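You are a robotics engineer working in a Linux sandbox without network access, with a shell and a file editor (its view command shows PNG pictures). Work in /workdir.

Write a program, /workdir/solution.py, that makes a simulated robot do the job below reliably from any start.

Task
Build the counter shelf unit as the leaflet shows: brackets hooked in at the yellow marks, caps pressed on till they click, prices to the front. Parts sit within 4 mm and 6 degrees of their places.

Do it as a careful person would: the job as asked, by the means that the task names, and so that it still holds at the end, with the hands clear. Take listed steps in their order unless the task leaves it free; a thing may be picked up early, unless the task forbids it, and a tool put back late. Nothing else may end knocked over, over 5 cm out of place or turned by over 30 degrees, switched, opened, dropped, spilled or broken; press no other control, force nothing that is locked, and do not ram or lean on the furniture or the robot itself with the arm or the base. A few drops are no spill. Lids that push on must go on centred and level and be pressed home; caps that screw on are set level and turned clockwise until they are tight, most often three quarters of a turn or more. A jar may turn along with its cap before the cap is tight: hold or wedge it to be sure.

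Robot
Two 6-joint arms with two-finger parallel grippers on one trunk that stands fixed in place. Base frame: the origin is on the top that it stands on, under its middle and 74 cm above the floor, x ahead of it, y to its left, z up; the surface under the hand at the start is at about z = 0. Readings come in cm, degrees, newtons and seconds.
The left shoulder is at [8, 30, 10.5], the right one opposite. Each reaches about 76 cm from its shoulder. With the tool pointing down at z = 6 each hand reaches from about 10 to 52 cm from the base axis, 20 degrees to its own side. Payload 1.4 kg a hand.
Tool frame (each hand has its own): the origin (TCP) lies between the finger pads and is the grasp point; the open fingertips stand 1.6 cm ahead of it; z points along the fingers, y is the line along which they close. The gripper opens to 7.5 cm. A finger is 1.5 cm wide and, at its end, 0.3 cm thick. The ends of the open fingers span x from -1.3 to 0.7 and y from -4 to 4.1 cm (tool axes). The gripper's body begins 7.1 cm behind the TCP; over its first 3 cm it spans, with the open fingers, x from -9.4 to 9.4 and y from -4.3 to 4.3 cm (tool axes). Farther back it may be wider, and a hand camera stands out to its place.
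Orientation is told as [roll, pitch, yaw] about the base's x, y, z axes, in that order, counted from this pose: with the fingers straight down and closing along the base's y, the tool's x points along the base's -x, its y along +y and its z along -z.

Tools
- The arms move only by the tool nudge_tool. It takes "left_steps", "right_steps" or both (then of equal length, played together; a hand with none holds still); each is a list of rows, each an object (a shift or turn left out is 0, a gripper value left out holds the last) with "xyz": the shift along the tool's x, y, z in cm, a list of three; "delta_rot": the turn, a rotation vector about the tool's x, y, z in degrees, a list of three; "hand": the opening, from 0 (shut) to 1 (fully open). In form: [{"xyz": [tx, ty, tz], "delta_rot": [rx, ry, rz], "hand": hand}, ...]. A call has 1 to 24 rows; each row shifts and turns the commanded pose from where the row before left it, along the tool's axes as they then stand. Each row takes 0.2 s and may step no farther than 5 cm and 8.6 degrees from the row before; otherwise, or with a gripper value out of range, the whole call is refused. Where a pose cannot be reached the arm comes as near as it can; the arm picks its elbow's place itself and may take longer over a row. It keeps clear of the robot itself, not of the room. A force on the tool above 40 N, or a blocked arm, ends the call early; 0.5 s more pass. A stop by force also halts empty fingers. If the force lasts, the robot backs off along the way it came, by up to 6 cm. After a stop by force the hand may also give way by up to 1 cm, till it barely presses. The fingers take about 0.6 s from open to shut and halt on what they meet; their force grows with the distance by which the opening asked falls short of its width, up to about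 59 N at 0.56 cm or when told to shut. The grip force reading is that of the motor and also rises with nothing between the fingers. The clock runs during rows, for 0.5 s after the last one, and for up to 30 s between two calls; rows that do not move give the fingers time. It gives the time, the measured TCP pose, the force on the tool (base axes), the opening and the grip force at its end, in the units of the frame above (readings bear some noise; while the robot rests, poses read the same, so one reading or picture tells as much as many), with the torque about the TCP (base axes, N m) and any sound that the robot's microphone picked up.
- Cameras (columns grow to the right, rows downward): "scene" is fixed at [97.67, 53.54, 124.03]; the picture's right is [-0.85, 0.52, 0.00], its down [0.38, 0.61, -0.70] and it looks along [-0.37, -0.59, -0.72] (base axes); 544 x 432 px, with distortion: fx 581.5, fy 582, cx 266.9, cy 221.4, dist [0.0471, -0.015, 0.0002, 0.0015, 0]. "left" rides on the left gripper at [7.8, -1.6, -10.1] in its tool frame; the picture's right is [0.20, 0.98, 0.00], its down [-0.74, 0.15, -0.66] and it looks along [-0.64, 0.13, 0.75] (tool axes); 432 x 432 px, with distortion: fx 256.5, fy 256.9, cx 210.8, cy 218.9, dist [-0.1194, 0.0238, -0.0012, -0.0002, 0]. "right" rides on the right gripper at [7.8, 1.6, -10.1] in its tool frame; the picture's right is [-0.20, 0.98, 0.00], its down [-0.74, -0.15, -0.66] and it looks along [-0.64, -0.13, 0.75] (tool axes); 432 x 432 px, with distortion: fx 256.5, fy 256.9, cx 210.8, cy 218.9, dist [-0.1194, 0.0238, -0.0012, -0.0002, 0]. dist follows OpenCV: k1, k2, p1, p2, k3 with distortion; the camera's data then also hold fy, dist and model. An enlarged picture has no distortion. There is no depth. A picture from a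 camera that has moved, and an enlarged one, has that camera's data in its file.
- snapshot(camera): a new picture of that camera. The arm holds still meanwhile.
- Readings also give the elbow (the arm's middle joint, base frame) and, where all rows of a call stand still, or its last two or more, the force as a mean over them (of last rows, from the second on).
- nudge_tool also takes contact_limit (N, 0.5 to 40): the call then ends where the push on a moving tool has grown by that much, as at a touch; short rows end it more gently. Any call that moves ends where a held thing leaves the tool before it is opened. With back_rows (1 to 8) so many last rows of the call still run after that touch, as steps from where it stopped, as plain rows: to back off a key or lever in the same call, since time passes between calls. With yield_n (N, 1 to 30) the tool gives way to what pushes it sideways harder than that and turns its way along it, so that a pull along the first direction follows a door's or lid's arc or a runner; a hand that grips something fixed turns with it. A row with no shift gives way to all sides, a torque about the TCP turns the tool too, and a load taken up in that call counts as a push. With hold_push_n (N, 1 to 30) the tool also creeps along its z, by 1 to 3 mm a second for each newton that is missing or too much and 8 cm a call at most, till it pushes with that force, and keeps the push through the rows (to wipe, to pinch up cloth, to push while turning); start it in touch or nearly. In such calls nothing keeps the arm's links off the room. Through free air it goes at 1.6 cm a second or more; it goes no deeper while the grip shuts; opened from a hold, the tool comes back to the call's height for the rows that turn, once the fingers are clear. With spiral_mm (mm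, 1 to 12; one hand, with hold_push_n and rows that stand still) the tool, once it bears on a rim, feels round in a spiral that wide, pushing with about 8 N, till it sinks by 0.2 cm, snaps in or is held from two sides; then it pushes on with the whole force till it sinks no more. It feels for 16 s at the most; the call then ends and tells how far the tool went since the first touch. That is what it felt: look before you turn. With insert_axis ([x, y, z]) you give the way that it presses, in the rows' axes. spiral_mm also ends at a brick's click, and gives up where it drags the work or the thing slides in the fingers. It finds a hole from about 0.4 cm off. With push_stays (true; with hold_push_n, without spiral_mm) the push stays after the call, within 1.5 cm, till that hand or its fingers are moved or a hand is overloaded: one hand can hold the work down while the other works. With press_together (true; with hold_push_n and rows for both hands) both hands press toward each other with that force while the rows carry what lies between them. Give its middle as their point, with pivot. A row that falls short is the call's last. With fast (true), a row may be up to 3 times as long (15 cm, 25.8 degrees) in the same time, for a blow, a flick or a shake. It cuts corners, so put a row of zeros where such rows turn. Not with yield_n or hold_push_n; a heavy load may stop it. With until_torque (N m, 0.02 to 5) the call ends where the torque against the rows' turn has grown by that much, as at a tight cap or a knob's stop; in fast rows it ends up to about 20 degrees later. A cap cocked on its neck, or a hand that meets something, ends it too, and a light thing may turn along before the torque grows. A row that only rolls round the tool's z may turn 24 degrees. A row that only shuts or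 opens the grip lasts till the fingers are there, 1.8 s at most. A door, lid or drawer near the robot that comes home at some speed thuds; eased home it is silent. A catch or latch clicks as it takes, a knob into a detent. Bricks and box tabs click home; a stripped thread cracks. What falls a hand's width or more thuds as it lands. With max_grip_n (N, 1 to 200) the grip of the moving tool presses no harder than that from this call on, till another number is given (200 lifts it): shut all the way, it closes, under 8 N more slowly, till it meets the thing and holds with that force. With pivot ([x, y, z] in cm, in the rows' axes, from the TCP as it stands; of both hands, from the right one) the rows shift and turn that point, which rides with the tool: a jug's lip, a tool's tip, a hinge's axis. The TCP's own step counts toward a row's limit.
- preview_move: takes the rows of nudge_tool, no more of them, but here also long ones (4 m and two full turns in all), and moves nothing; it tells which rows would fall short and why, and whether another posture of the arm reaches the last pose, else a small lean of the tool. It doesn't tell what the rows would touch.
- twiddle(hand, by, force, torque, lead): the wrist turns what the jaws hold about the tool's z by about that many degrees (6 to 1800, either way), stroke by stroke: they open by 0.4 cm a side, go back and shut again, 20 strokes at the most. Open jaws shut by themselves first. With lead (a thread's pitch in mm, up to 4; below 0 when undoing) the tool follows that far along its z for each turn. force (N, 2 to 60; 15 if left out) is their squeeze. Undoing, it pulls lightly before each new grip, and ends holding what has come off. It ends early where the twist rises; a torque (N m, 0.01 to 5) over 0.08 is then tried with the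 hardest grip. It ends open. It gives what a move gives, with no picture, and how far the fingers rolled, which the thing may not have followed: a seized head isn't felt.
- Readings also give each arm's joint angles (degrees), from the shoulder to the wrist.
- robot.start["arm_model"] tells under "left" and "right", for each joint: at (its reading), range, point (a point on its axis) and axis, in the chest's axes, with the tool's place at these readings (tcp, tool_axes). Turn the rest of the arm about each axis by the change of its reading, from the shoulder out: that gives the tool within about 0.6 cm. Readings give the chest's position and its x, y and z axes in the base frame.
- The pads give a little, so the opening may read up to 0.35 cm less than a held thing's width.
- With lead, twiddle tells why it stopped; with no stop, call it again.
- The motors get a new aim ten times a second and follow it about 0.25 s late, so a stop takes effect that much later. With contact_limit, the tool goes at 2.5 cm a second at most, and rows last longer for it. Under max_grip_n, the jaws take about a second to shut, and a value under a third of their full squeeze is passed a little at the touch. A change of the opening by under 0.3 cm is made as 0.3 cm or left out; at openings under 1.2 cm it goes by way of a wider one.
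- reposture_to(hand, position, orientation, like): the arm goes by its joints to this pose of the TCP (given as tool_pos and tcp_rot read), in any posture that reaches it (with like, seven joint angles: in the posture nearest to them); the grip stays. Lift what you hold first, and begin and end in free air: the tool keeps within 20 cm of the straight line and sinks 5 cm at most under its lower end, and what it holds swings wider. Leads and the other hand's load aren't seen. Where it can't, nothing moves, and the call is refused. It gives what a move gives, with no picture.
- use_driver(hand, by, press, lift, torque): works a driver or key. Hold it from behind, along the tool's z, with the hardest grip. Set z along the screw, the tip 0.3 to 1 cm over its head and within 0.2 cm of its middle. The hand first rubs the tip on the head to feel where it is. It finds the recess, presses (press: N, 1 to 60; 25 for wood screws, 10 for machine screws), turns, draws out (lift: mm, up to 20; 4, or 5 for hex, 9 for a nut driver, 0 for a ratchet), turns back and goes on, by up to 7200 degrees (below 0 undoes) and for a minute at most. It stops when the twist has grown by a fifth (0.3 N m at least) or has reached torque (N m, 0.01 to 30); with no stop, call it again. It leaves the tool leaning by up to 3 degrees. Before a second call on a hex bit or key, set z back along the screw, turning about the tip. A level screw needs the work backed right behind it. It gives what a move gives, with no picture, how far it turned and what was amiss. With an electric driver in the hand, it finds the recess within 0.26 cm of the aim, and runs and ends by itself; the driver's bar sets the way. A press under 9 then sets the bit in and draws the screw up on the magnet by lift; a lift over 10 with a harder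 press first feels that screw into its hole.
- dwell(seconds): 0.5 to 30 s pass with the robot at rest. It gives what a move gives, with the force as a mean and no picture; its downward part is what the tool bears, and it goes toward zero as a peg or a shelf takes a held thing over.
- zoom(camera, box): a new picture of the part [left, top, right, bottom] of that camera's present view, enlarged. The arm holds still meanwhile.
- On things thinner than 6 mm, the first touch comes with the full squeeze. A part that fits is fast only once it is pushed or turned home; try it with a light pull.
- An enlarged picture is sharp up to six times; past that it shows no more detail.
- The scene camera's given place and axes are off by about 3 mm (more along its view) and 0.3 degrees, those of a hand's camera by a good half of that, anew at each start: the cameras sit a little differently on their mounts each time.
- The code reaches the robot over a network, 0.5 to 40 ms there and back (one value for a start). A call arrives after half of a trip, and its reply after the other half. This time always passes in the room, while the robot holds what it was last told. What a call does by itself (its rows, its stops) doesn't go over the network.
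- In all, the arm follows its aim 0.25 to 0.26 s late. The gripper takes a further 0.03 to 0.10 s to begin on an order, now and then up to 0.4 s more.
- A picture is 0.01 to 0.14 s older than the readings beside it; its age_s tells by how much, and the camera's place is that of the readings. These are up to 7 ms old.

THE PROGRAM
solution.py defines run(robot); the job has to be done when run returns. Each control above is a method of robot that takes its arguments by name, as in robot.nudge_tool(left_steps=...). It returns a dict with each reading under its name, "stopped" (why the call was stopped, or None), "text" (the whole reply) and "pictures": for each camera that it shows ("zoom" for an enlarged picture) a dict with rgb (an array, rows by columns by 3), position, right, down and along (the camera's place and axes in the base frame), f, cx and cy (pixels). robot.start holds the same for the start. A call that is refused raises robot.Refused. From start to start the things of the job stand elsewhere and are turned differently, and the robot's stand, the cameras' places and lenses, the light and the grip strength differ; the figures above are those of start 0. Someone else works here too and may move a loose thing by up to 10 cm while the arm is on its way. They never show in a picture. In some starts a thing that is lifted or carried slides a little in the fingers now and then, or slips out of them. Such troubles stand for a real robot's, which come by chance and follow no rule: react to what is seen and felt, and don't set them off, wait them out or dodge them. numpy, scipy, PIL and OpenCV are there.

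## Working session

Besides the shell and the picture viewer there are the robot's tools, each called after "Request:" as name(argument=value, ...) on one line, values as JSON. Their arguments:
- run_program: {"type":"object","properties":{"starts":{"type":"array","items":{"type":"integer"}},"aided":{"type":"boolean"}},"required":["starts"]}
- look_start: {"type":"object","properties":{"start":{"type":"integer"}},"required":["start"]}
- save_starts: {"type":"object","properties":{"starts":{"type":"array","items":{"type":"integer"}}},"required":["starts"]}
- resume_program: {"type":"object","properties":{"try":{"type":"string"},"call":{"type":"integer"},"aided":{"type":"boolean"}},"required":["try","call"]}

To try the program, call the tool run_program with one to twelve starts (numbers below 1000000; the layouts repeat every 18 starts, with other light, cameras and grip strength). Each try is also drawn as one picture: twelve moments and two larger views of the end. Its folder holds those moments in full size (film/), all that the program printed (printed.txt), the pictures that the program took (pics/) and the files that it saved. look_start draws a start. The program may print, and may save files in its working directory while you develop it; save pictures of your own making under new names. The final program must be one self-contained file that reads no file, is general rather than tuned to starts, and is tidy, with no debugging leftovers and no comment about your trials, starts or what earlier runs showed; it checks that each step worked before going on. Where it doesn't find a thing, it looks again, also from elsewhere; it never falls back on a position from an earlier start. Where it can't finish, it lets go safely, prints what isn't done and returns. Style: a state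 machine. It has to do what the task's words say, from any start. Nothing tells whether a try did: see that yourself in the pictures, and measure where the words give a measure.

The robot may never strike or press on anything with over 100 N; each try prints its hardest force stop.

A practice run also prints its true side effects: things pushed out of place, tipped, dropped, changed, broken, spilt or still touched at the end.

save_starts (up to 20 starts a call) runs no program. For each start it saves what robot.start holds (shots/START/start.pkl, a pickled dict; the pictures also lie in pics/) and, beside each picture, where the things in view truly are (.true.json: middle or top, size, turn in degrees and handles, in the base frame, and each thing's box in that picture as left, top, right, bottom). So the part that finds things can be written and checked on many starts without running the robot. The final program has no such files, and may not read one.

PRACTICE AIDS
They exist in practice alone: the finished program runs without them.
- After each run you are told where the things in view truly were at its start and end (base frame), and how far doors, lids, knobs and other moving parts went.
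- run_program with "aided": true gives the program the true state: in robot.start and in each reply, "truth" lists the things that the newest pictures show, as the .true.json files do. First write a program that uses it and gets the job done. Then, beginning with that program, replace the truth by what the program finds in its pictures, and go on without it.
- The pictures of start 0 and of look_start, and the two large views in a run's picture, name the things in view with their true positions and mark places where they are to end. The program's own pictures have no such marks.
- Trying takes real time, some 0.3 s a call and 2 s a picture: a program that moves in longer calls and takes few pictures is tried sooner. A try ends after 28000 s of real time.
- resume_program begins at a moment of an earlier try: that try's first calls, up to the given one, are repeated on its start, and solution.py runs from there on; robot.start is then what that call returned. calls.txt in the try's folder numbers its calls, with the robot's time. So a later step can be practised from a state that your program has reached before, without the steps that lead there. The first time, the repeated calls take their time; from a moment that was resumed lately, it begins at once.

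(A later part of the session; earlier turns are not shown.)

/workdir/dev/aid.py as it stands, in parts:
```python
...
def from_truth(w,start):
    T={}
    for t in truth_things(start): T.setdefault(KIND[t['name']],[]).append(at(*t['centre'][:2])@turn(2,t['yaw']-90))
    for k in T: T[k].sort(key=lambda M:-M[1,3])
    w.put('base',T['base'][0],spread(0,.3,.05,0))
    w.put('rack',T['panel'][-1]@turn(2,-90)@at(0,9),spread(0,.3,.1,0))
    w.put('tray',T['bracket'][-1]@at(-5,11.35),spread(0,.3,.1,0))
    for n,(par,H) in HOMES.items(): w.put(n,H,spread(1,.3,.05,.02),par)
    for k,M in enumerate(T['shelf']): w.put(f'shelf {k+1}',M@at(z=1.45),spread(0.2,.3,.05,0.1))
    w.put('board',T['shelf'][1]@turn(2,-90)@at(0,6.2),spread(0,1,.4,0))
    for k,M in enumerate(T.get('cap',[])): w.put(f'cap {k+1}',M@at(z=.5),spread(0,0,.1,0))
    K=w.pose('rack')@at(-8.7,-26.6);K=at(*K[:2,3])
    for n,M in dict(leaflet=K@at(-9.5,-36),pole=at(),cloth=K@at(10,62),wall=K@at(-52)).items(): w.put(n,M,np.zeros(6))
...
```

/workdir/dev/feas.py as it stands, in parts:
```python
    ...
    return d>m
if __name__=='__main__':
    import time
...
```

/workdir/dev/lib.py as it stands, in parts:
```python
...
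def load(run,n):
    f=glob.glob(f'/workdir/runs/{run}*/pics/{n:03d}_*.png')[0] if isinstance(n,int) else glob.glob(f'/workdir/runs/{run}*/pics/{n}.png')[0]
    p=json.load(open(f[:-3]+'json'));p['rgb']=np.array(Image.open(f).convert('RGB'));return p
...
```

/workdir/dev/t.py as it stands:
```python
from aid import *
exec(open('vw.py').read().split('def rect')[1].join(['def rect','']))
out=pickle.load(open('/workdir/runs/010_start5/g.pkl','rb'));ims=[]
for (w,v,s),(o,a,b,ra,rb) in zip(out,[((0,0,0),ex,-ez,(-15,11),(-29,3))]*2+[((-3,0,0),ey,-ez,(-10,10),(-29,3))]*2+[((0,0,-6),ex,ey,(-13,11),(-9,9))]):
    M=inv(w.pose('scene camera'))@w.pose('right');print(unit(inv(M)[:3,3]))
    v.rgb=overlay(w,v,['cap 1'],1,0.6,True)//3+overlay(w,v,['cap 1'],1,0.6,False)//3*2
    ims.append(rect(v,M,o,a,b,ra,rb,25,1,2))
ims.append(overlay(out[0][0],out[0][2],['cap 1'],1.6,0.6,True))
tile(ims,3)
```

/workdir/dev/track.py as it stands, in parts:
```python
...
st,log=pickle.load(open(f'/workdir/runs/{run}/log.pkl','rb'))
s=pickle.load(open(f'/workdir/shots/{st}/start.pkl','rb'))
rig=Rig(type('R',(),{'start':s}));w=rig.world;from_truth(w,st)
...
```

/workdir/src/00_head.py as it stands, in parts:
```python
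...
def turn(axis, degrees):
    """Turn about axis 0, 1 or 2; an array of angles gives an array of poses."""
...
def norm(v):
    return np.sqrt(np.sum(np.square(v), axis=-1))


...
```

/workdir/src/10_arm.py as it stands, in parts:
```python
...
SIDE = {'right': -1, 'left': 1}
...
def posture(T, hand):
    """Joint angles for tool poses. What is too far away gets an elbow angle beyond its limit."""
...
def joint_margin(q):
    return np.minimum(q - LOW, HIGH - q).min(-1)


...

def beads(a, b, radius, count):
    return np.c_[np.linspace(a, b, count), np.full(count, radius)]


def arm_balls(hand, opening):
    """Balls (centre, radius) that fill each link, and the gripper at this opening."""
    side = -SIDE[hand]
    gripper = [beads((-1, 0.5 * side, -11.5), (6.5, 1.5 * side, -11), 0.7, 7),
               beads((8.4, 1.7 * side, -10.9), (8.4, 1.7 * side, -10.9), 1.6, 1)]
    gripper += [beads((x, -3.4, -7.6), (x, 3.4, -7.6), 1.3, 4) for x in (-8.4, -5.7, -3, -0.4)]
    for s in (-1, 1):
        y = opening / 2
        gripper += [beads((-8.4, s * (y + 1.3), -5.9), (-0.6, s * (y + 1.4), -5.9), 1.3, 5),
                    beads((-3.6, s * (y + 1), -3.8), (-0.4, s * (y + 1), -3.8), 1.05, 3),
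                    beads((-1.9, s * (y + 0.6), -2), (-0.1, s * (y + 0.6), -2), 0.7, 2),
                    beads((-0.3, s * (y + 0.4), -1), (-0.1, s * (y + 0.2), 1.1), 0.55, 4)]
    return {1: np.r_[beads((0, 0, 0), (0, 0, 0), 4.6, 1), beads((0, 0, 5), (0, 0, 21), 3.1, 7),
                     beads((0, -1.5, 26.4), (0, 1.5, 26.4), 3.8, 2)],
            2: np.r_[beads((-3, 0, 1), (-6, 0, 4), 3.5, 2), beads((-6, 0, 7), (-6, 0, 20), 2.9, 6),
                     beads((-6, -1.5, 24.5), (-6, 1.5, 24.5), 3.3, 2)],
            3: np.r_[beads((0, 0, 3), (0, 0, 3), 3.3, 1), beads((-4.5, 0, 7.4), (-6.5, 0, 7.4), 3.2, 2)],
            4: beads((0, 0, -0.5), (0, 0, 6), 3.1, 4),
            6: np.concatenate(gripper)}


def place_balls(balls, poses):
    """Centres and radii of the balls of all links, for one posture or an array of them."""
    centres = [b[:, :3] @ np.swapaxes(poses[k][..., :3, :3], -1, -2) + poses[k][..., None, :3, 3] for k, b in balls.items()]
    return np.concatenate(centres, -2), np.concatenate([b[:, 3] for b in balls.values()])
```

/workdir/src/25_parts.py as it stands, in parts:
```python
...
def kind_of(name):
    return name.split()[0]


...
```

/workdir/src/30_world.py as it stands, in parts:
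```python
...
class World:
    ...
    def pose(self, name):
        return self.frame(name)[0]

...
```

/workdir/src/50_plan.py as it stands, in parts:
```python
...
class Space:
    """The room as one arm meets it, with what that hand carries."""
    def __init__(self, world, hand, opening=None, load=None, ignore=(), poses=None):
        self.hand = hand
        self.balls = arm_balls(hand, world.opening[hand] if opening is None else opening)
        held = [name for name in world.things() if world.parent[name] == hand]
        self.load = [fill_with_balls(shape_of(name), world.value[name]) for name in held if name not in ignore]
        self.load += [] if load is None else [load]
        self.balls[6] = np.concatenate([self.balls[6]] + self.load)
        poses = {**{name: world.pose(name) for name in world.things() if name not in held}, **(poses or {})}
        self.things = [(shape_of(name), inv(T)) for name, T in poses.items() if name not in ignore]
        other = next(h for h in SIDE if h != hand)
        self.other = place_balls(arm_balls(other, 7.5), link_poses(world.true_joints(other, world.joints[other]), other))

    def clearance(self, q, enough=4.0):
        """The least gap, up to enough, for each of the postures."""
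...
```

View /workdir/tmp/a.png

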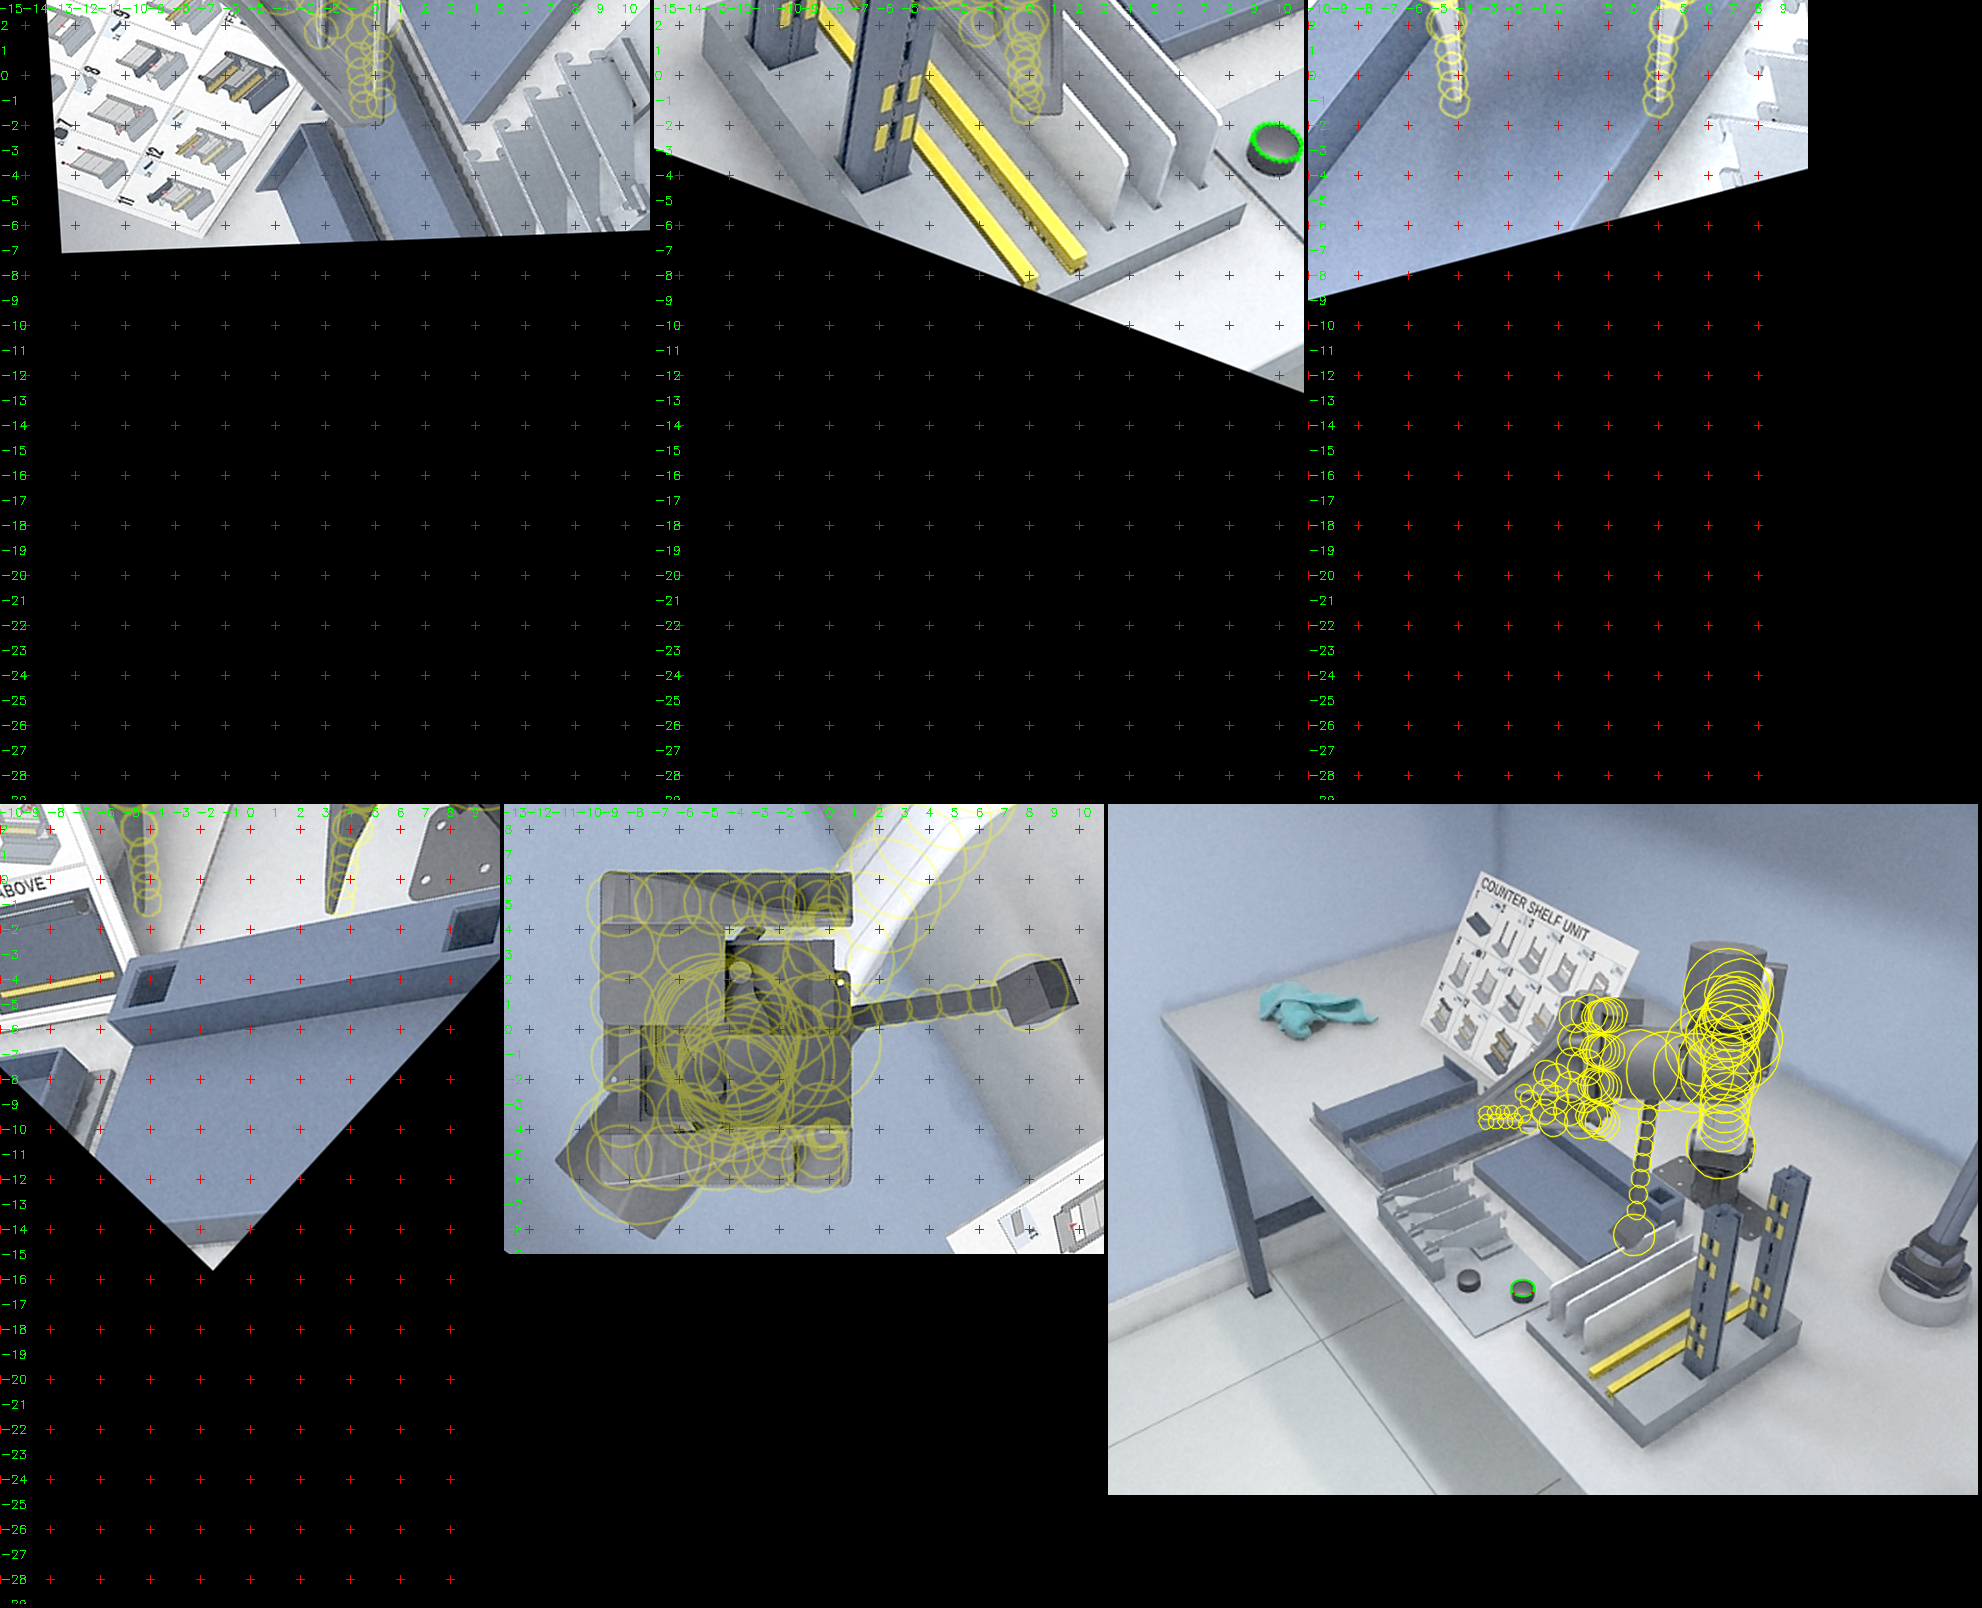

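```bash
cd /workdir/dev && sed -i 's/(-29,3)/(-3,21)/g; s/^ims.append(overlay(out.*//; s/tile(ims,3)/tile(ims[:4],4)/; s/,25,1,2/,21,1,2/' t.py && python t.py >/dev/null
```

```text
(no output)
```

View /workdir/tmp/a.png

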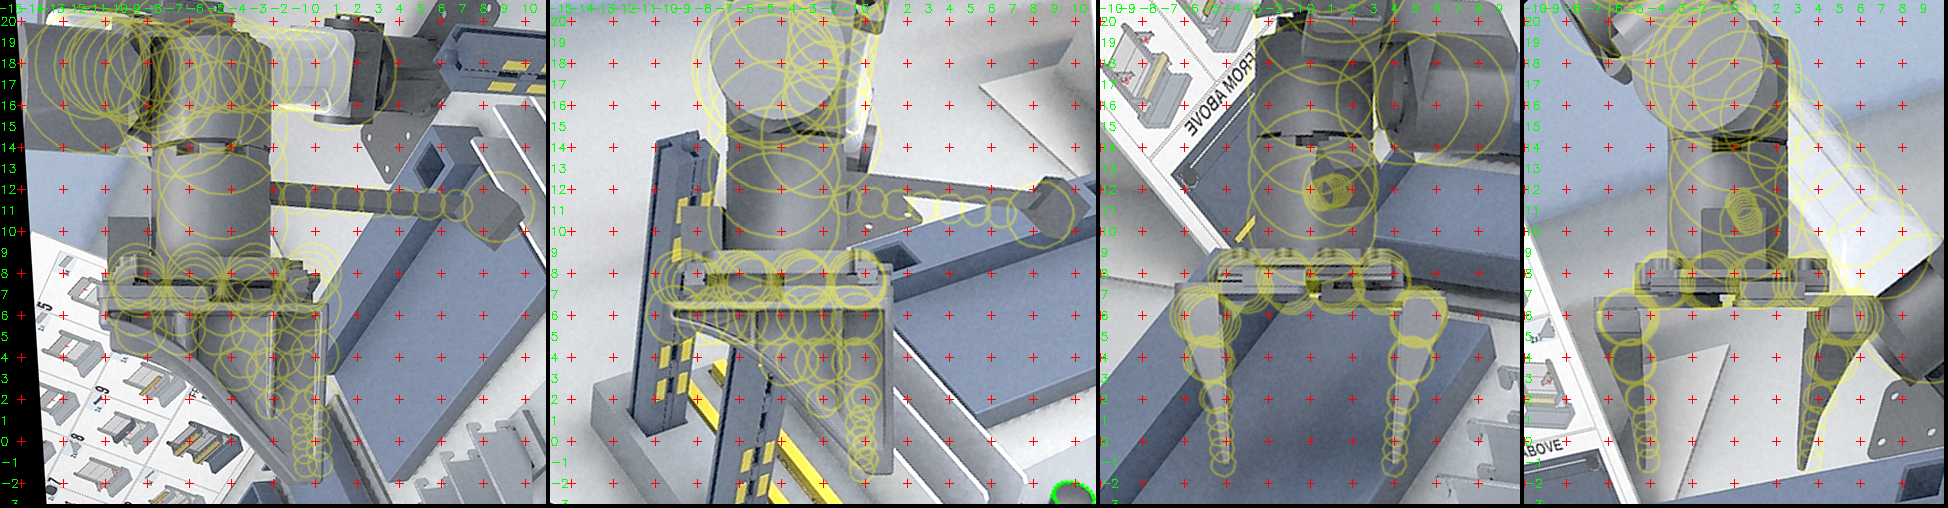

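```bash
cd /workdir && python - <<'E'
s=open('src/10_arm.py').read()
a=s.index('def beads');b=s.index('def place_balls')
s=s[:a]+'''def beads(a, b, radius, count):
    return np.c_[np.linspace(a, b, count), np.full(count, radius)]


FINGER = np.r_[[(0.3, 0.15, 1.3, 0.35), (-0.25, 0.15, 1.3, 0.35), (0.3, 0.3, 0.5, 0.42), (-0.75, 0.3, 0.5, 0.42)],
               beads((0.2, 0.45, -0.5), (-1.4, 0.45, -0.5), 0.55, 3), beads((0, 0.7, -1.8), (-2.2, 0.7, -1.8), 0.75, 3),
               beads((-0.2, 1.1, -3.6), (-3.7, 1.1, -3.6), 1.05, 3), beads((-0.4, 1.5, -5.6), (-8.4, 1.5, -6.3), 1.25, 5)]


def arm_balls(hand, opening):
    """Balls (centre, radius) that fill each link, and the gripper at this opening; the fingers' come last."""
    side = -SIDE[hand]
    gripper = [beads((-1, 0.3 * side, -11.7), (6.3, 1.3 * side, -11.2), 0.8, 7), [(8.4, 1.7 * side, -10.9, 1.55), (-8.6, 0, -9.6, 1.6)]]
    gripper += [beads((x, -3.4, -7.6), (x, 3.4, -7.6), 1.35, 4) for x in (-8.4, -5.7, -3, -0.4)]
    gripper += [(FINGER + (0, opening / 2, 0, 0)) * (1, s, 1, 1) for s in (-1, 1)]
    return {1: np.r_[[(0, 0, 0, 4.6)], beads((0, 0, 5), (0, 0, 21), 3.2, 7), beads((0, -1, 26.4), (0, 1, 26.4), 3.8, 2)],
            2: np.r_[beads((-3.5, 0, 0.5), (-6.5, 0, 1.5), 3.7, 2), beads((-6, 0, 5), (-6, 0, 20), 3.0, 7),
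                     beads((-6, -1, 24.5), (-6, 1, 24.5), 3.4, 2)],
            3: np.r_[[(0, 0, 2.5, 3.3), (-3.5, 0, 3.5, 2.5)], beads((-4.5, 0, 7.4), (-7.2, 0, 7.4), 3.3, 2)],
            4: beads((0, 0, -0.5), (0, 0, 6), 3.1, 4),
            6: np.concatenate(gripper)}


'''+s[b:]
open('src/10_arm.py','w').write(s)
s=open('src/50_plan.py').read()
s=s.replace("""        held = [name""","""        self.balls[6][:, 3] -= (1 - norm(self.balls[6][:, :3]) / 10).clip(0, 0.8)  # the fingertips need less room
        held = [name""")
open('src/50_plan.py','w').write(s)
E
cat > dev/site.py.txt <<'E'
E
rm dev/site.py.txt; cat > dev/study.py <<'E'
from aid import *
PAD=at(0.1,0,0.9)
def grasps(points,yaws,tilts):
    I=np.array([(*p,y,t) for p in points for y in yaws for t in tilts],float)
    G=turn(2,I[:,3])@turn(1,-I[:,4])@DOWN;G[:,:3,3]=I[:,:3]
    return G@inv(PAD),I
GR={'upright':grasps([(0,0,z) for z in (10,14,18,22)],(0,90,180,270),range(-90,91,10)),
 'panel':grasps([(0,y,5.7) for y in np.arange(-8,8.1,1)],(90,270),range(-40,76,5)),
 'cap':grasps([(0,0,1.05)],range(0,360,10),range(-45,61,5)),
 'bracket':grasps([(x,0,-1.0) for x in (3,5,6,7,8,9,10)],(0,180),range(-70,61,5)),
 'shelf':grasps([(4.98,y,1.4) for y in range(-8,9,2)],(90,270),range(-50,61,5)),
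 'rail':grasps([(0,y,0.05) for y in range(-8,9,2)],(90,270),range(-50,61,5))}
OPEN=dict(upright=4.6,panel=1.5,cap=4.2,bracket=1.5,shelf=1.5,rail=2.0)
def selfok(kind):
    G,I=GR[kind];b=arm_balls('right',OPEN[kind])[6][:-2*len(FINGER)];b=np.r_[b,beads((-4.4,0,-10),(-4.4,0,-17),3.1,4)]
    c=b[:,:3]@np.swapaxes(G[:,:3,:3],1,2)+G[:,None,:3,3];g=np.min([norm(np.maximum(lo-c,c-hi).clip(0))-b[:,3] for lo,hi in SHAPES[kind].blocks],(0,2))
    GR[kind]=G[g>.3],I[g>.3]
for k in GR: selfok(k)
def score(sp,Ts,G,cap=2.5):
    s=np.full(len(G),cap);Q=[posture(T@G,'right') for T in Ts]
    for q in Q: s=np.minimum(s,joint_margin(q)/3)
    for q in Q:
        k=s>-.5
        if k.any(): s[k]=np.minimum(s[k],sp.clearance(q[k],cap))
    return s
def world(st):
    s=pickle.load(open(f'/workdir/shots/{st}/start.pkl','rb'));w=Rig(type('R',(),{'start':s})).world;from_truth(w,st);w.joints['left']=np.array([60,-20,70,60,0,0.]);return w
def steps():
    S=[]
    for k,y in enumerate((-11,11)): S.append((f'upright {k+1}',[at(-6.2,y,z) for z in (0,6)],5))
    for k in range(3): S.append((f'panel {k+1}',[at(-6.96,0,z) for z in (5.1+7*k,12+3.5*k,20,26.6)],8))
    for k,y in enumerate((-11,11)): S.append((f'cap {k+1}',[at(-6.2,y,z) for z in (26,27.6)],3))
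    for t,z in enumerate((10.26,22.26)):
        for k,y in enumerate((-11,11)): S.append((f'bracket {2*t+k+1}',[at(-4.9,y,z),at(-4.9,y,z+1),at(-3.2,y,z+1)],3))
        S.append((f'shelf {t+1}',[at(.45,0,z+d) for d in (0,1.6)],4));S.append((f'rail {t+1}',[at(5.43,0,z+2.7+d) for d in (0,2.9)],3))
    return S
def study(w,verbose=False,pick=True,only=None):
    w=copy.deepcopy(w);B=w.pose('base');res=[]
    for name,way,lift in steps():
      if name in w.value:
        if name!='panel 2' and (not only or name in only):
            kind=kind_of(name);G,I=GR[kind];sp=Space(w,'right',OPEN[kind],ignore=[name]);b=score(sp,[B@T for T in way],G);s=b;a=b
            if pick:
                P=w.pose(name);a=np.max([score(sp,[at(z=z)@P@turn(2,f) for z in (0,lift)],G) for f in ((0,180) if kind=='panel' else (0,))],0)
                if kind=='cap': a=np.array([a[I[:,4]==t].max() for t in I[:,4]])
                s=np.minimum(a,b)
            i=(s-1e-3*np.abs(I[:,1])-1e-4*np.abs(I[:,4])).argmax();res.append(min(a.max(),b.max()) if name in('bracket 1','bracket 2') else s[i])
            if verbose: print(name,'%.1f'%s[i],I[i],'pick %.1f'%a.max(),I[a.argmax()],'place %.1f'%b.max(),I[b.argmax()],posture(B@way[-1]@G[i],'right').round())
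        w.value[name]=way[0];w.parent[name]='base'
    return np.array(res)
if __name__=='__main__':
    import sys
    w=world(4)
    for n in ('rack','tray','board','shelf 1','shelf 2','leaflet','pole','wall','cloth','cap 1','cap 2'): w.value[n]=at(500)
    print([s[0][0]+s[0][-1] for s in steps() if s[0]!='panel 2'])
    for r in eval(sys.argv[1]):
        for f in eval(sys.argv[2]):
            w.value['base']=at(6+r,-30)@turn(2,f);x=study(w,pick=False);print(r,f,' '.join('%4.1f'%v for v in x),'| %.1f'%x.min())
E
cd dev; (python study.py "(19,22,25)" "(25,30,35,40,45,50,60,75,90,120)" > o0 & python study.py "(28,31)" "(-45,-40,-35,-30,25,30,35,40,45,50,60,90)" >o1; wait; cat o0 o1)
```

```text
['u1', 'u2', 'p1', 'p3', 'c1', 'c2', 'b1', 'b2', 's1', 'r1', 'b3', 'b4', 's2', 'r2']
19 25  2.5 -2.9 -3.0 -3.0  1.5 -0.5  0.4  1.3  2.5  1.5  1.2  1.3  0.5 -1.7 | -3.0
19 30  2.5 -2.4 -1.4 -1.4  1.5 -0.6  0.2  1.2  2.5  1.5  1.2  1.3  1.7 -0.5 | -2.4
19 35  2.5 -1.0 -0.5 -0.0  1.5 -2.1  0.2  1.2  2.1  1.5  1.2  1.3  1.7  0.6 | -2.1
19 40  2.5 -1.4  0.4  1.1  1.5 -3.3 -0.5  0.5  1.1  1.1  0.7  0.5  0.8  0.7 | -3.3
19 45  2.2 -1.9  0.3  0.4  1.2 -4.3 -0.5 -0.6  0.1  0.1  0.6 -0.5 -0.2 -0.2 | -4.3
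19 50  1.6 -2.5 -0.6 -0.5  0.6 -4.6 -0.5 -0.6 -0.3 -0.4 -0.4 -0.5 -0.5 -0.6 | -4.6
19 60  1.0 -2.7 -0.6 -0.6 -0.6 -6.0 -0.6 -0.5  0.4  0.1 -0.6 -0.8 -0.5 -0.6 | -6.0
19 75  1.6 -5.0 -0.6  0.2 -0.3 -4.3 -0.1  1.0  1.6  1.1 -1.4 -2.1  0.7  0.7 | -5.0
19 90  2.5 -2.3  0.4  1.6  1.5 -1.2  2.5  1.4  2.0  1.0 -3.5 -5.4  1.3  1.0 | -5.4
19 120  2.5  2.5  0.4  1.0  1.5  1.4  2.5  0.5  0.1 -0.4 -1.4 -2.1 -0.4 -0.5 | -2.1
22 25  2.5  2.5 -2.6 -2.6  1.5  1.4  1.0  1.3  2.5  1.5  1.3  1.6  0.9 -1.4 | -2.6
22 30  2.5  2.5 -0.9 -0.9  1.5  1.4  0.3  1.3  2.5  1.5  1.2  1.4  2.2 -0.1 | -0.9
22 35  2.5  0.2 -0.2  0.4  1.5  1.1  0.2  1.3  2.5  1.5  1.2  1.3  2.5  1.1 | -0.2
22 40  2.5 -0.7  0.4  1.5  1.5 -0.4 -0.5  1.2  2.5  1.5  1.1  1.3  2.5  1.5 | -0.7
22 45  2.5 -1.4  0.4  1.5  1.5 -1.7 -0.5  1.3  2.4  1.5  0.6  1.3  2.2  1.5 | -1.7
22 50  2.5 -2.2  0.4  1.5  1.5 -2.2 -0.5  1.3  2.0  1.5  0.5  1.2  1.6  1.4 | -2.2
22 60  2.3 -2.0  0.4  1.2  1.2 -2.1 -0.5  1.6  2.3  1.5 -0.2  0.5  1.8  1.5 | -2.1
22 75  2.5 -1.4  0.4  2.3  1.5 -1.3  0.8  2.3  2.5  1.5 -1.3 -1.6  2.5  1.5 | -1.6
22 90  2.5 -1.3  0.4  2.4  1.5  1.2  2.5  2.2  2.5  1.5 -4.0 -4.9  2.5  1.5 | -4.9
22 120  2.5  2.5  0.4  1.5  1.5  1.4  2.5  1.8  2.5  1.5 -0.5 -1.1  2.2  1.5 | -1.1
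25 25  2.5  2.5 -2.2 -2.2  1.5  1.4  0.6  1.3  2.5  1.5  1.3  1.9  1.0 -1.5 | -2.2
25 30  2.5  2.5 -0.6 -0.6  1.5  1.4  0.2  1.3  2.5  1.5  1.3  1.8  2.4 -0.1 | -0.6
25 35  2.5  2.2  0.2  0.8  1.5  1.2  0.2  1.5  2.5  1.5  1.2  1.7  2.5  1.3 | 0.2
25 40  2.5 -0.5  0.4  1.5  1.5  1.0 -0.3  1.6  2.5  1.5  1.2  1.4  2.5  1.5 | -0.5
25 45  2.5 -1.3  0.4  1.5  1.5  1.0 -0.5  2.0  2.5  1.5  0.6  1.3  2.5  1.5 | -1.3
25 50  2.5 -2.2  0.4  1.5  1.5  1.1 -0.5  2.3  2.5  1.5  0.6  1.3  2.5  1.5 | -2.2
25 60  2.5 -1.4  0.4  2.4  1.5  1.2 -0.5  2.3  2.5  1.5 -0.1  0.6  2.5  1.5 | -1.4
25 75  2.5  2.5  0.4  2.5  1.5  1.5  0.8  2.4  2.5  1.5 -1.6 -0.9  2.5  1.5 | -1.6
25 90  2.5  1.2  0.4  2.5  1.5  1.5  2.4  2.5  2.5  1.5 -4.8 -4.4  2.5  1.5 | -4.8
25 120  2.5  2.5  0.4  1.5  1.5  1.4  2.5  2.5  2.5  1.5  0.4  0.1  2.5  1.5 | 0.1
['u1', 'u2', 'p1', 'p3', 'c1', 'c2', 'b1', 'b2', 's1', 'r1', 'b3', 'b4', 's2', 'r2']
28 -45  1.3  2.5  0.4  1.5  1.2  1.5  1.6 -0.5  2.5  1.5  1.4  0.6  2.5  1.5 | -0.5
28 -40  2.5  2.5  0.4  1.5  1.1  1.5  1.3 -0.4  2.5  1.5  1.7  1.0  2.5  1.5 | -0.4
28 -35  2.5  2.5  0.4  1.0  1.4  1.5  1.2  0.2  2.5  1.5  1.9  1.2  2.5  1.0 | 0.2
28 -30  2.5  2.5 -0.5 -0.4  1.4  1.5  1.2  0.2  2.5  1.5  2.0  1.2  2.2 -0.5 | -0.5
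28 25  2.5  2.5 -2.1 -2.1  1.5  1.4  0.2  1.2  2.5  1.5  1.3  2.0  0.8 -1.9 | -2.1
28 30  2.5  2.5 -0.5 -0.4  1.5  1.4  0.2  1.2  2.5  1.5  1.2  2.0  2.2 -0.5 | -0.5
28 35  2.5  2.5  0.4  1.0  1.5  1.4  0.2  1.2  2.5  1.5  1.2  1.9  2.5  1.0 | 0.2
28 40  2.5  2.5  0.4  1.5  1.5  1.1 -0.4  1.3  2.5  1.5  1.0  1.7  2.5  1.5 | -0.4
28 45  2.5 -0.4  0.4  1.5  1.5  1.2 -0.5  1.6  2.5  1.5  0.6  1.4  2.5  1.5 | -0.5
28 50  2.5 -2.0  0.4  2.1  1.5  1.2 -0.5  2.0  2.5  1.5  0.5  1.3  2.5  1.5 | -2.0
28 60  2.5 -0.2  0.4  2.5  1.5  1.4 -0.3  2.3  2.5  1.5 -0.2  1.1  2.5  1.5 | -0.3
28 90  2.5  2.5  0.4  2.5  1.5  1.6  1.7  2.5  2.5  1.5 -6.5 -4.0  2.5  1.5 | -6.5
31 -45  2.5  2.5  0.4  1.8  1.2  1.5  1.2 -0.5  2.5  1.5  1.6  0.6  2.5  1.5 | -0.5
31 -40  2.5  2.5  0.4  1.5  1.4  1.5  1.2 -0.5  2.5  1.5  1.8  0.6  2.5  1.5 | -0.5
31 -35  2.5  2.5  0.4  0.9  1.4  1.5  1.2 -0.5  2.5  1.5  2.0  1.2  2.5  0.3 | -0.5
31 -30  2.5  2.5 -0.5 -0.5  1.4  1.5  1.2 -0.6  2.5  1.5  2.0  1.2  1.6 -1.0 | -1.0
31 25  2.5  2.5 -2.2 -2.2  1.5  1.4 -0.8  0.6  2.5  1.5  1.2  2.0  0.0 -2.4 | -2.4
31 30  2.5  2.5 -0.5 -0.5  1.5  1.4 -0.6  1.2  2.5  1.5  1.2  2.0  1.6 -1.0 | -1.0
31 35  2.5  2.5  0.4  0.9  1.5  1.4 -0.5  1.2  2.5  1.5  1.2  2.0  2.5  0.3 | -0.5
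31 40  2.5  2.5  0.4  1.5  1.5  1.4 -0.5  1.2  2.5  1.5  0.6  1.8  2.5  1.5 | -0.5
31 45  2.5  2.5  0.4  1.8  1.5  1.2 -0.5  1.2  2.5  1.5  0.6  1.6  2.5  1.5 | -0.5
31 50  2.5  2.5  0.4  2.3  1.5  1.4 -0.5  1.3  2.5  1.5  0.2  1.3  2.5  1.5 | -0.5
31 60  2.5  2.5  0.4  2.5  1.5  1.5 -0.4  2.3  2.5  1.5 -0.5  1.2  2.5  1.5 | -0.5
31 90  2.5  2.5  0.4  2.5  1.5  1.6  0.7  2.5  2.5  1.5 -9.8 -3.7  2.5  1.5 | -9.8
```

```bash
cd /workdir/dev; (python study.py "(16,19,22)" "(100,110,120,130,135,140,145,150)" > o0 & python study.py "(25,28,31)" "(100,110,115,120,125,130,135,140,145)" >o1; wait; cat o0 o1)
```

```text
['u1', 'u2', 'p1', 'p3', 'c1', 'c2', 'b1', 'b2', 's1', 'r1', 'b3', 'b4', 's2', 'r2']
16 100  2.5 -1.6  0.4  1.5  1.5 -1.0  2.5 -0.5 -0.5 -0.5 -3.8 -7.0 -0.6 -0.6 | -7.0
16 110  2.5 -0.5  0.4  1.4  1.5  1.3  2.5 -0.5 -0.5 -0.5 -3.2 -5.2 -0.5 -0.8 | -5.2
16 120  2.5  2.5 -0.5  0.1  1.5  1.4  2.5 -0.4 -0.5 -0.6 -2.3 -2.8 -0.6 -0.6 | -2.8
16 130  2.5  2.5 -1.5 -1.5  1.5  1.4  2.5 -0.1 -0.5 -0.5 -1.4 -1.2 -0.5 -0.6 | -1.5
16 135  2.5  2.5 -2.4 -2.4  1.5  1.4  2.5 -0.5  0.4  0.3 -0.7 -0.6  0.1 -0.1 | -2.4
16 140  2.5  2.5 -3.4 -3.4  1.5  1.4  2.5 -0.5  1.5  1.4 -0.0 -0.4  0.9  0.7 | -3.4
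16 145  2.5  2.5 -4.4 -4.4  1.5  1.4  2.5 -0.5  2.5  1.5  0.7  0.7  1.5  1.2 | -4.4
16 150  2.5  2.5 -5.6 -5.6  1.5  1.4  2.5 -0.6  2.5  1.5  1.4  1.7  1.8  0.7 | -5.6
19 100  2.5 -2.2  0.4  1.5  1.5  1.1  2.5  0.2  1.2  0.5 -3.9 -6.2  0.4  0.4 | -6.2
19 110  2.5 -1.1  0.4  1.5  1.5  1.3  2.5 -0.4  0.1 -0.6 -2.8 -4.6 -0.5 -0.5 | -4.6
19 120  2.5  2.5  0.4  1.0  1.5  1.4  2.5  0.5  0.1 -0.4 -1.4 -2.1 -0.4 -0.5 | -2.1
19 130  2.5  2.5 -0.7 -0.7  1.5  1.4  2.5  1.0  1.2  1.1  0.2  0.4  1.0  0.9 | -0.7
19 135  2.5  2.5 -1.7 -1.7  1.5  1.4  2.5  0.8  2.1  1.5  1.0  1.1  1.8  1.5 | -1.7
19 140  2.5  2.5 -2.8 -2.8  1.5  1.4  2.5 -0.1  2.5  1.5  2.2  2.0  2.5  1.5 | -2.8
19 145  2.5  2.5 -4.0 -4.0  1.5  1.4  2.5 -0.5  2.5  1.5  2.5  2.5  2.5  1.5 | -4.0
19 150  2.5  2.5 -5.3 -5.3  1.5  1.4  2.5 -0.5  2.5  1.5  2.5  2.5  2.5  1.4 | -5.3
22 100  2.5 -2.6  0.4  2.1  1.5  1.2  2.5  1.5  2.5  1.5 -4.3 -5.4  2.5  1.5 | -5.4
22 110  2.5  2.0  0.4  1.5  1.5  1.3  2.5  0.8  2.5  1.5 -2.6 -3.8  2.4  1.5 | -3.8
22 120  2.5  2.5  0.4  1.5  1.5  1.4  2.5  1.8  2.5  1.5 -0.5 -1.1  2.2  1.5 | -1.1
22 130  2.5  2.5 -0.5 -0.4  1.5  1.4  2.5  2.2  2.5  1.5  1.9  2.5  2.5  1.5 | -0.5
22 135  2.5  2.5 -1.5 -1.5  1.5  1.4  2.5  1.8  2.5  1.5  2.5  2.5  2.5  1.5 | -1.5
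22 140  2.5  2.5 -2.8 -2.8  1.5  1.4  2.5  1.6  2.5  1.5  2.5  2.5  2.5  1.5 | -2.8
22 145  2.5  2.5 -4.1 -4.1  1.5  1.4  2.5  0.7  2.5  1.5  2.5  2.5  2.5  1.5 | -4.1
22 150  2.5  2.5 -5.6 -5.6  1.5  1.4  2.5  0.4  2.5  1.5  2.5  2.5  2.5  1.5 | -5.6
['u1', 'u2', 'p1', 'p3', 'c1', 'c2', 'b1', 'b2', 's1', 'r1', 'b3', 'b4', 's2', 'r2']
25 100  2.5  0.5  0.4  2.5  1.5  1.4  2.5  2.4  2.5  1.5 -5.0 -4.7  2.5  1.5 | -5.0
25 110  2.5  2.5  0.4  2.1  1.5  1.4  2.5  2.1  2.5  1.5 -2.5 -2.9  2.5  1.5 | -2.9
25 115  2.5  2.5  0.4  1.8  1.5  1.4  2.5  2.5  2.5  1.5 -1.1 -1.6  2.5  1.5 | -1.6
25 120  2.5  2.5  0.4  1.5  1.5  1.4  2.5  2.5  2.5  1.5  0.4  0.1  2.5  1.5 | 0.1
25 125  2.5  2.5  0.3  0.9  1.5  1.4  2.5  2.5  2.5  1.5  1.9  2.3  2.5  1.5 | 0.3
25 130  2.5  2.5 -0.6  0.4  1.5  1.4  2.5  2.5  2.5  1.5  2.5  2.5  2.5  1.5 | -0.6
25 135  2.5  2.5 -0.5 -0.5  1.5  1.4  2.5  2.5  2.5  1.5  2.5  2.5  2.5  1.5 | -0.5
25 140  2.5  2.5 -1.7 -1.7  1.5  1.4  2.5  2.5  2.5  1.5  2.5  2.5  2.5  1.5 | -1.7
25 145  2.5  2.5 -4.7 -4.7  1.5  1.4  2.5  1.9  2.5  1.5  2.5  2.5  2.5  1.5 | -4.7
28 100  2.5  2.5  0.4  2.5  1.5  1.5  2.5  2.5  2.5  1.5 -6.1 -4.0  2.5  1.5 | -6.1
28 110  2.5  2.5  0.4  2.4  1.5  1.5  2.5  2.5  2.5  1.5 -2.6 -2.1  2.5  1.5 | -2.6
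28 115  2.5  2.5  0.4  2.1  1.5  1.5  2.5  2.5  2.5  1.5 -0.8 -0.5  2.5  1.5 | -0.8
28 120  2.5  2.5  0.4  2.1  1.5  1.4  2.5  2.5  2.5  1.5  1.0  1.5  2.5  1.5 | 0.4
28 125  2.5  2.5 -0.2  1.8  1.5  1.4  2.5  2.5  2.5  1.5  2.5  2.5  2.5  1.5 | -0.2
28 130  2.5  2.5 -0.5  1.0  1.5  1.4  2.5  2.5  2.5  1.5  2.5  2.5  2.5  1.5 | -0.5
28 135  2.5  2.5 -0.8  0.4  1.5  1.4  2.5  2.5  2.5  1.5  2.5  2.5  2.5  1.5 | -0.8
28 140  2.5  2.5 -0.5 -0.5  1.5  1.4  2.5  2.5  2.5  1.5  2.5  2.5  2.5  1.5 | -0.5
28 145  2.5  2.5 -2.5 -2.5  1.5  1.4  2.5  2.5  2.5  1.5  2.5  2.5  2.5  1.5 | -2.5
31 100  2.5  2.5  0.4  2.5  1.5  1.6  2.5  2.5  2.5  1.5 -8.3 -3.6  2.5  1.5 | -8.3
31 110  2.5  2.5  0.4  2.5  1.5  1.6  2.5  2.5  2.5  1.5 -3.1 -1.3  2.5  1.5 | -3.1
31 115  2.5  2.5  0.4  2.4  1.5  1.5  2.5  2.5  2.5  1.5 -0.8  0.6  2.5  1.5 | -0.8
31 120  2.5  2.5 -0.2  2.1  1.5  1.5  2.5  2.5  2.5  1.5  1.3  2.5  2.5  1.5 | -0.2
31 125  2.5  2.5 -0.5  1.8  1.5  1.5  2.5  2.5  2.5  1.5  2.5  2.5  2.5  1.5 | -0.5
31 130  2.5  2.5 -0.6  1.5  1.5  1.4  2.5  2.5  2.5  1.5  2.5  2.5  2.5  1.5 | -0.6
31 135  2.5  2.5 -0.7  0.6  1.5  1.4  2.5  2.5  2.5  1.5  2.5  2.5  2.5  1.5 | -0.7
31 140  2.5  2.5 -0.5  0.3  1.5  1.4  2.5  2.5  2.5  1.5  2.5  2.5  2.5  1.5 | -0.5
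31 145  2.5  2.5 -1.0 -1.0  1.5  1.4  2.5  2.5  2.5  1.5  2.5  2.5  2.5  1.5 | -1.0
```

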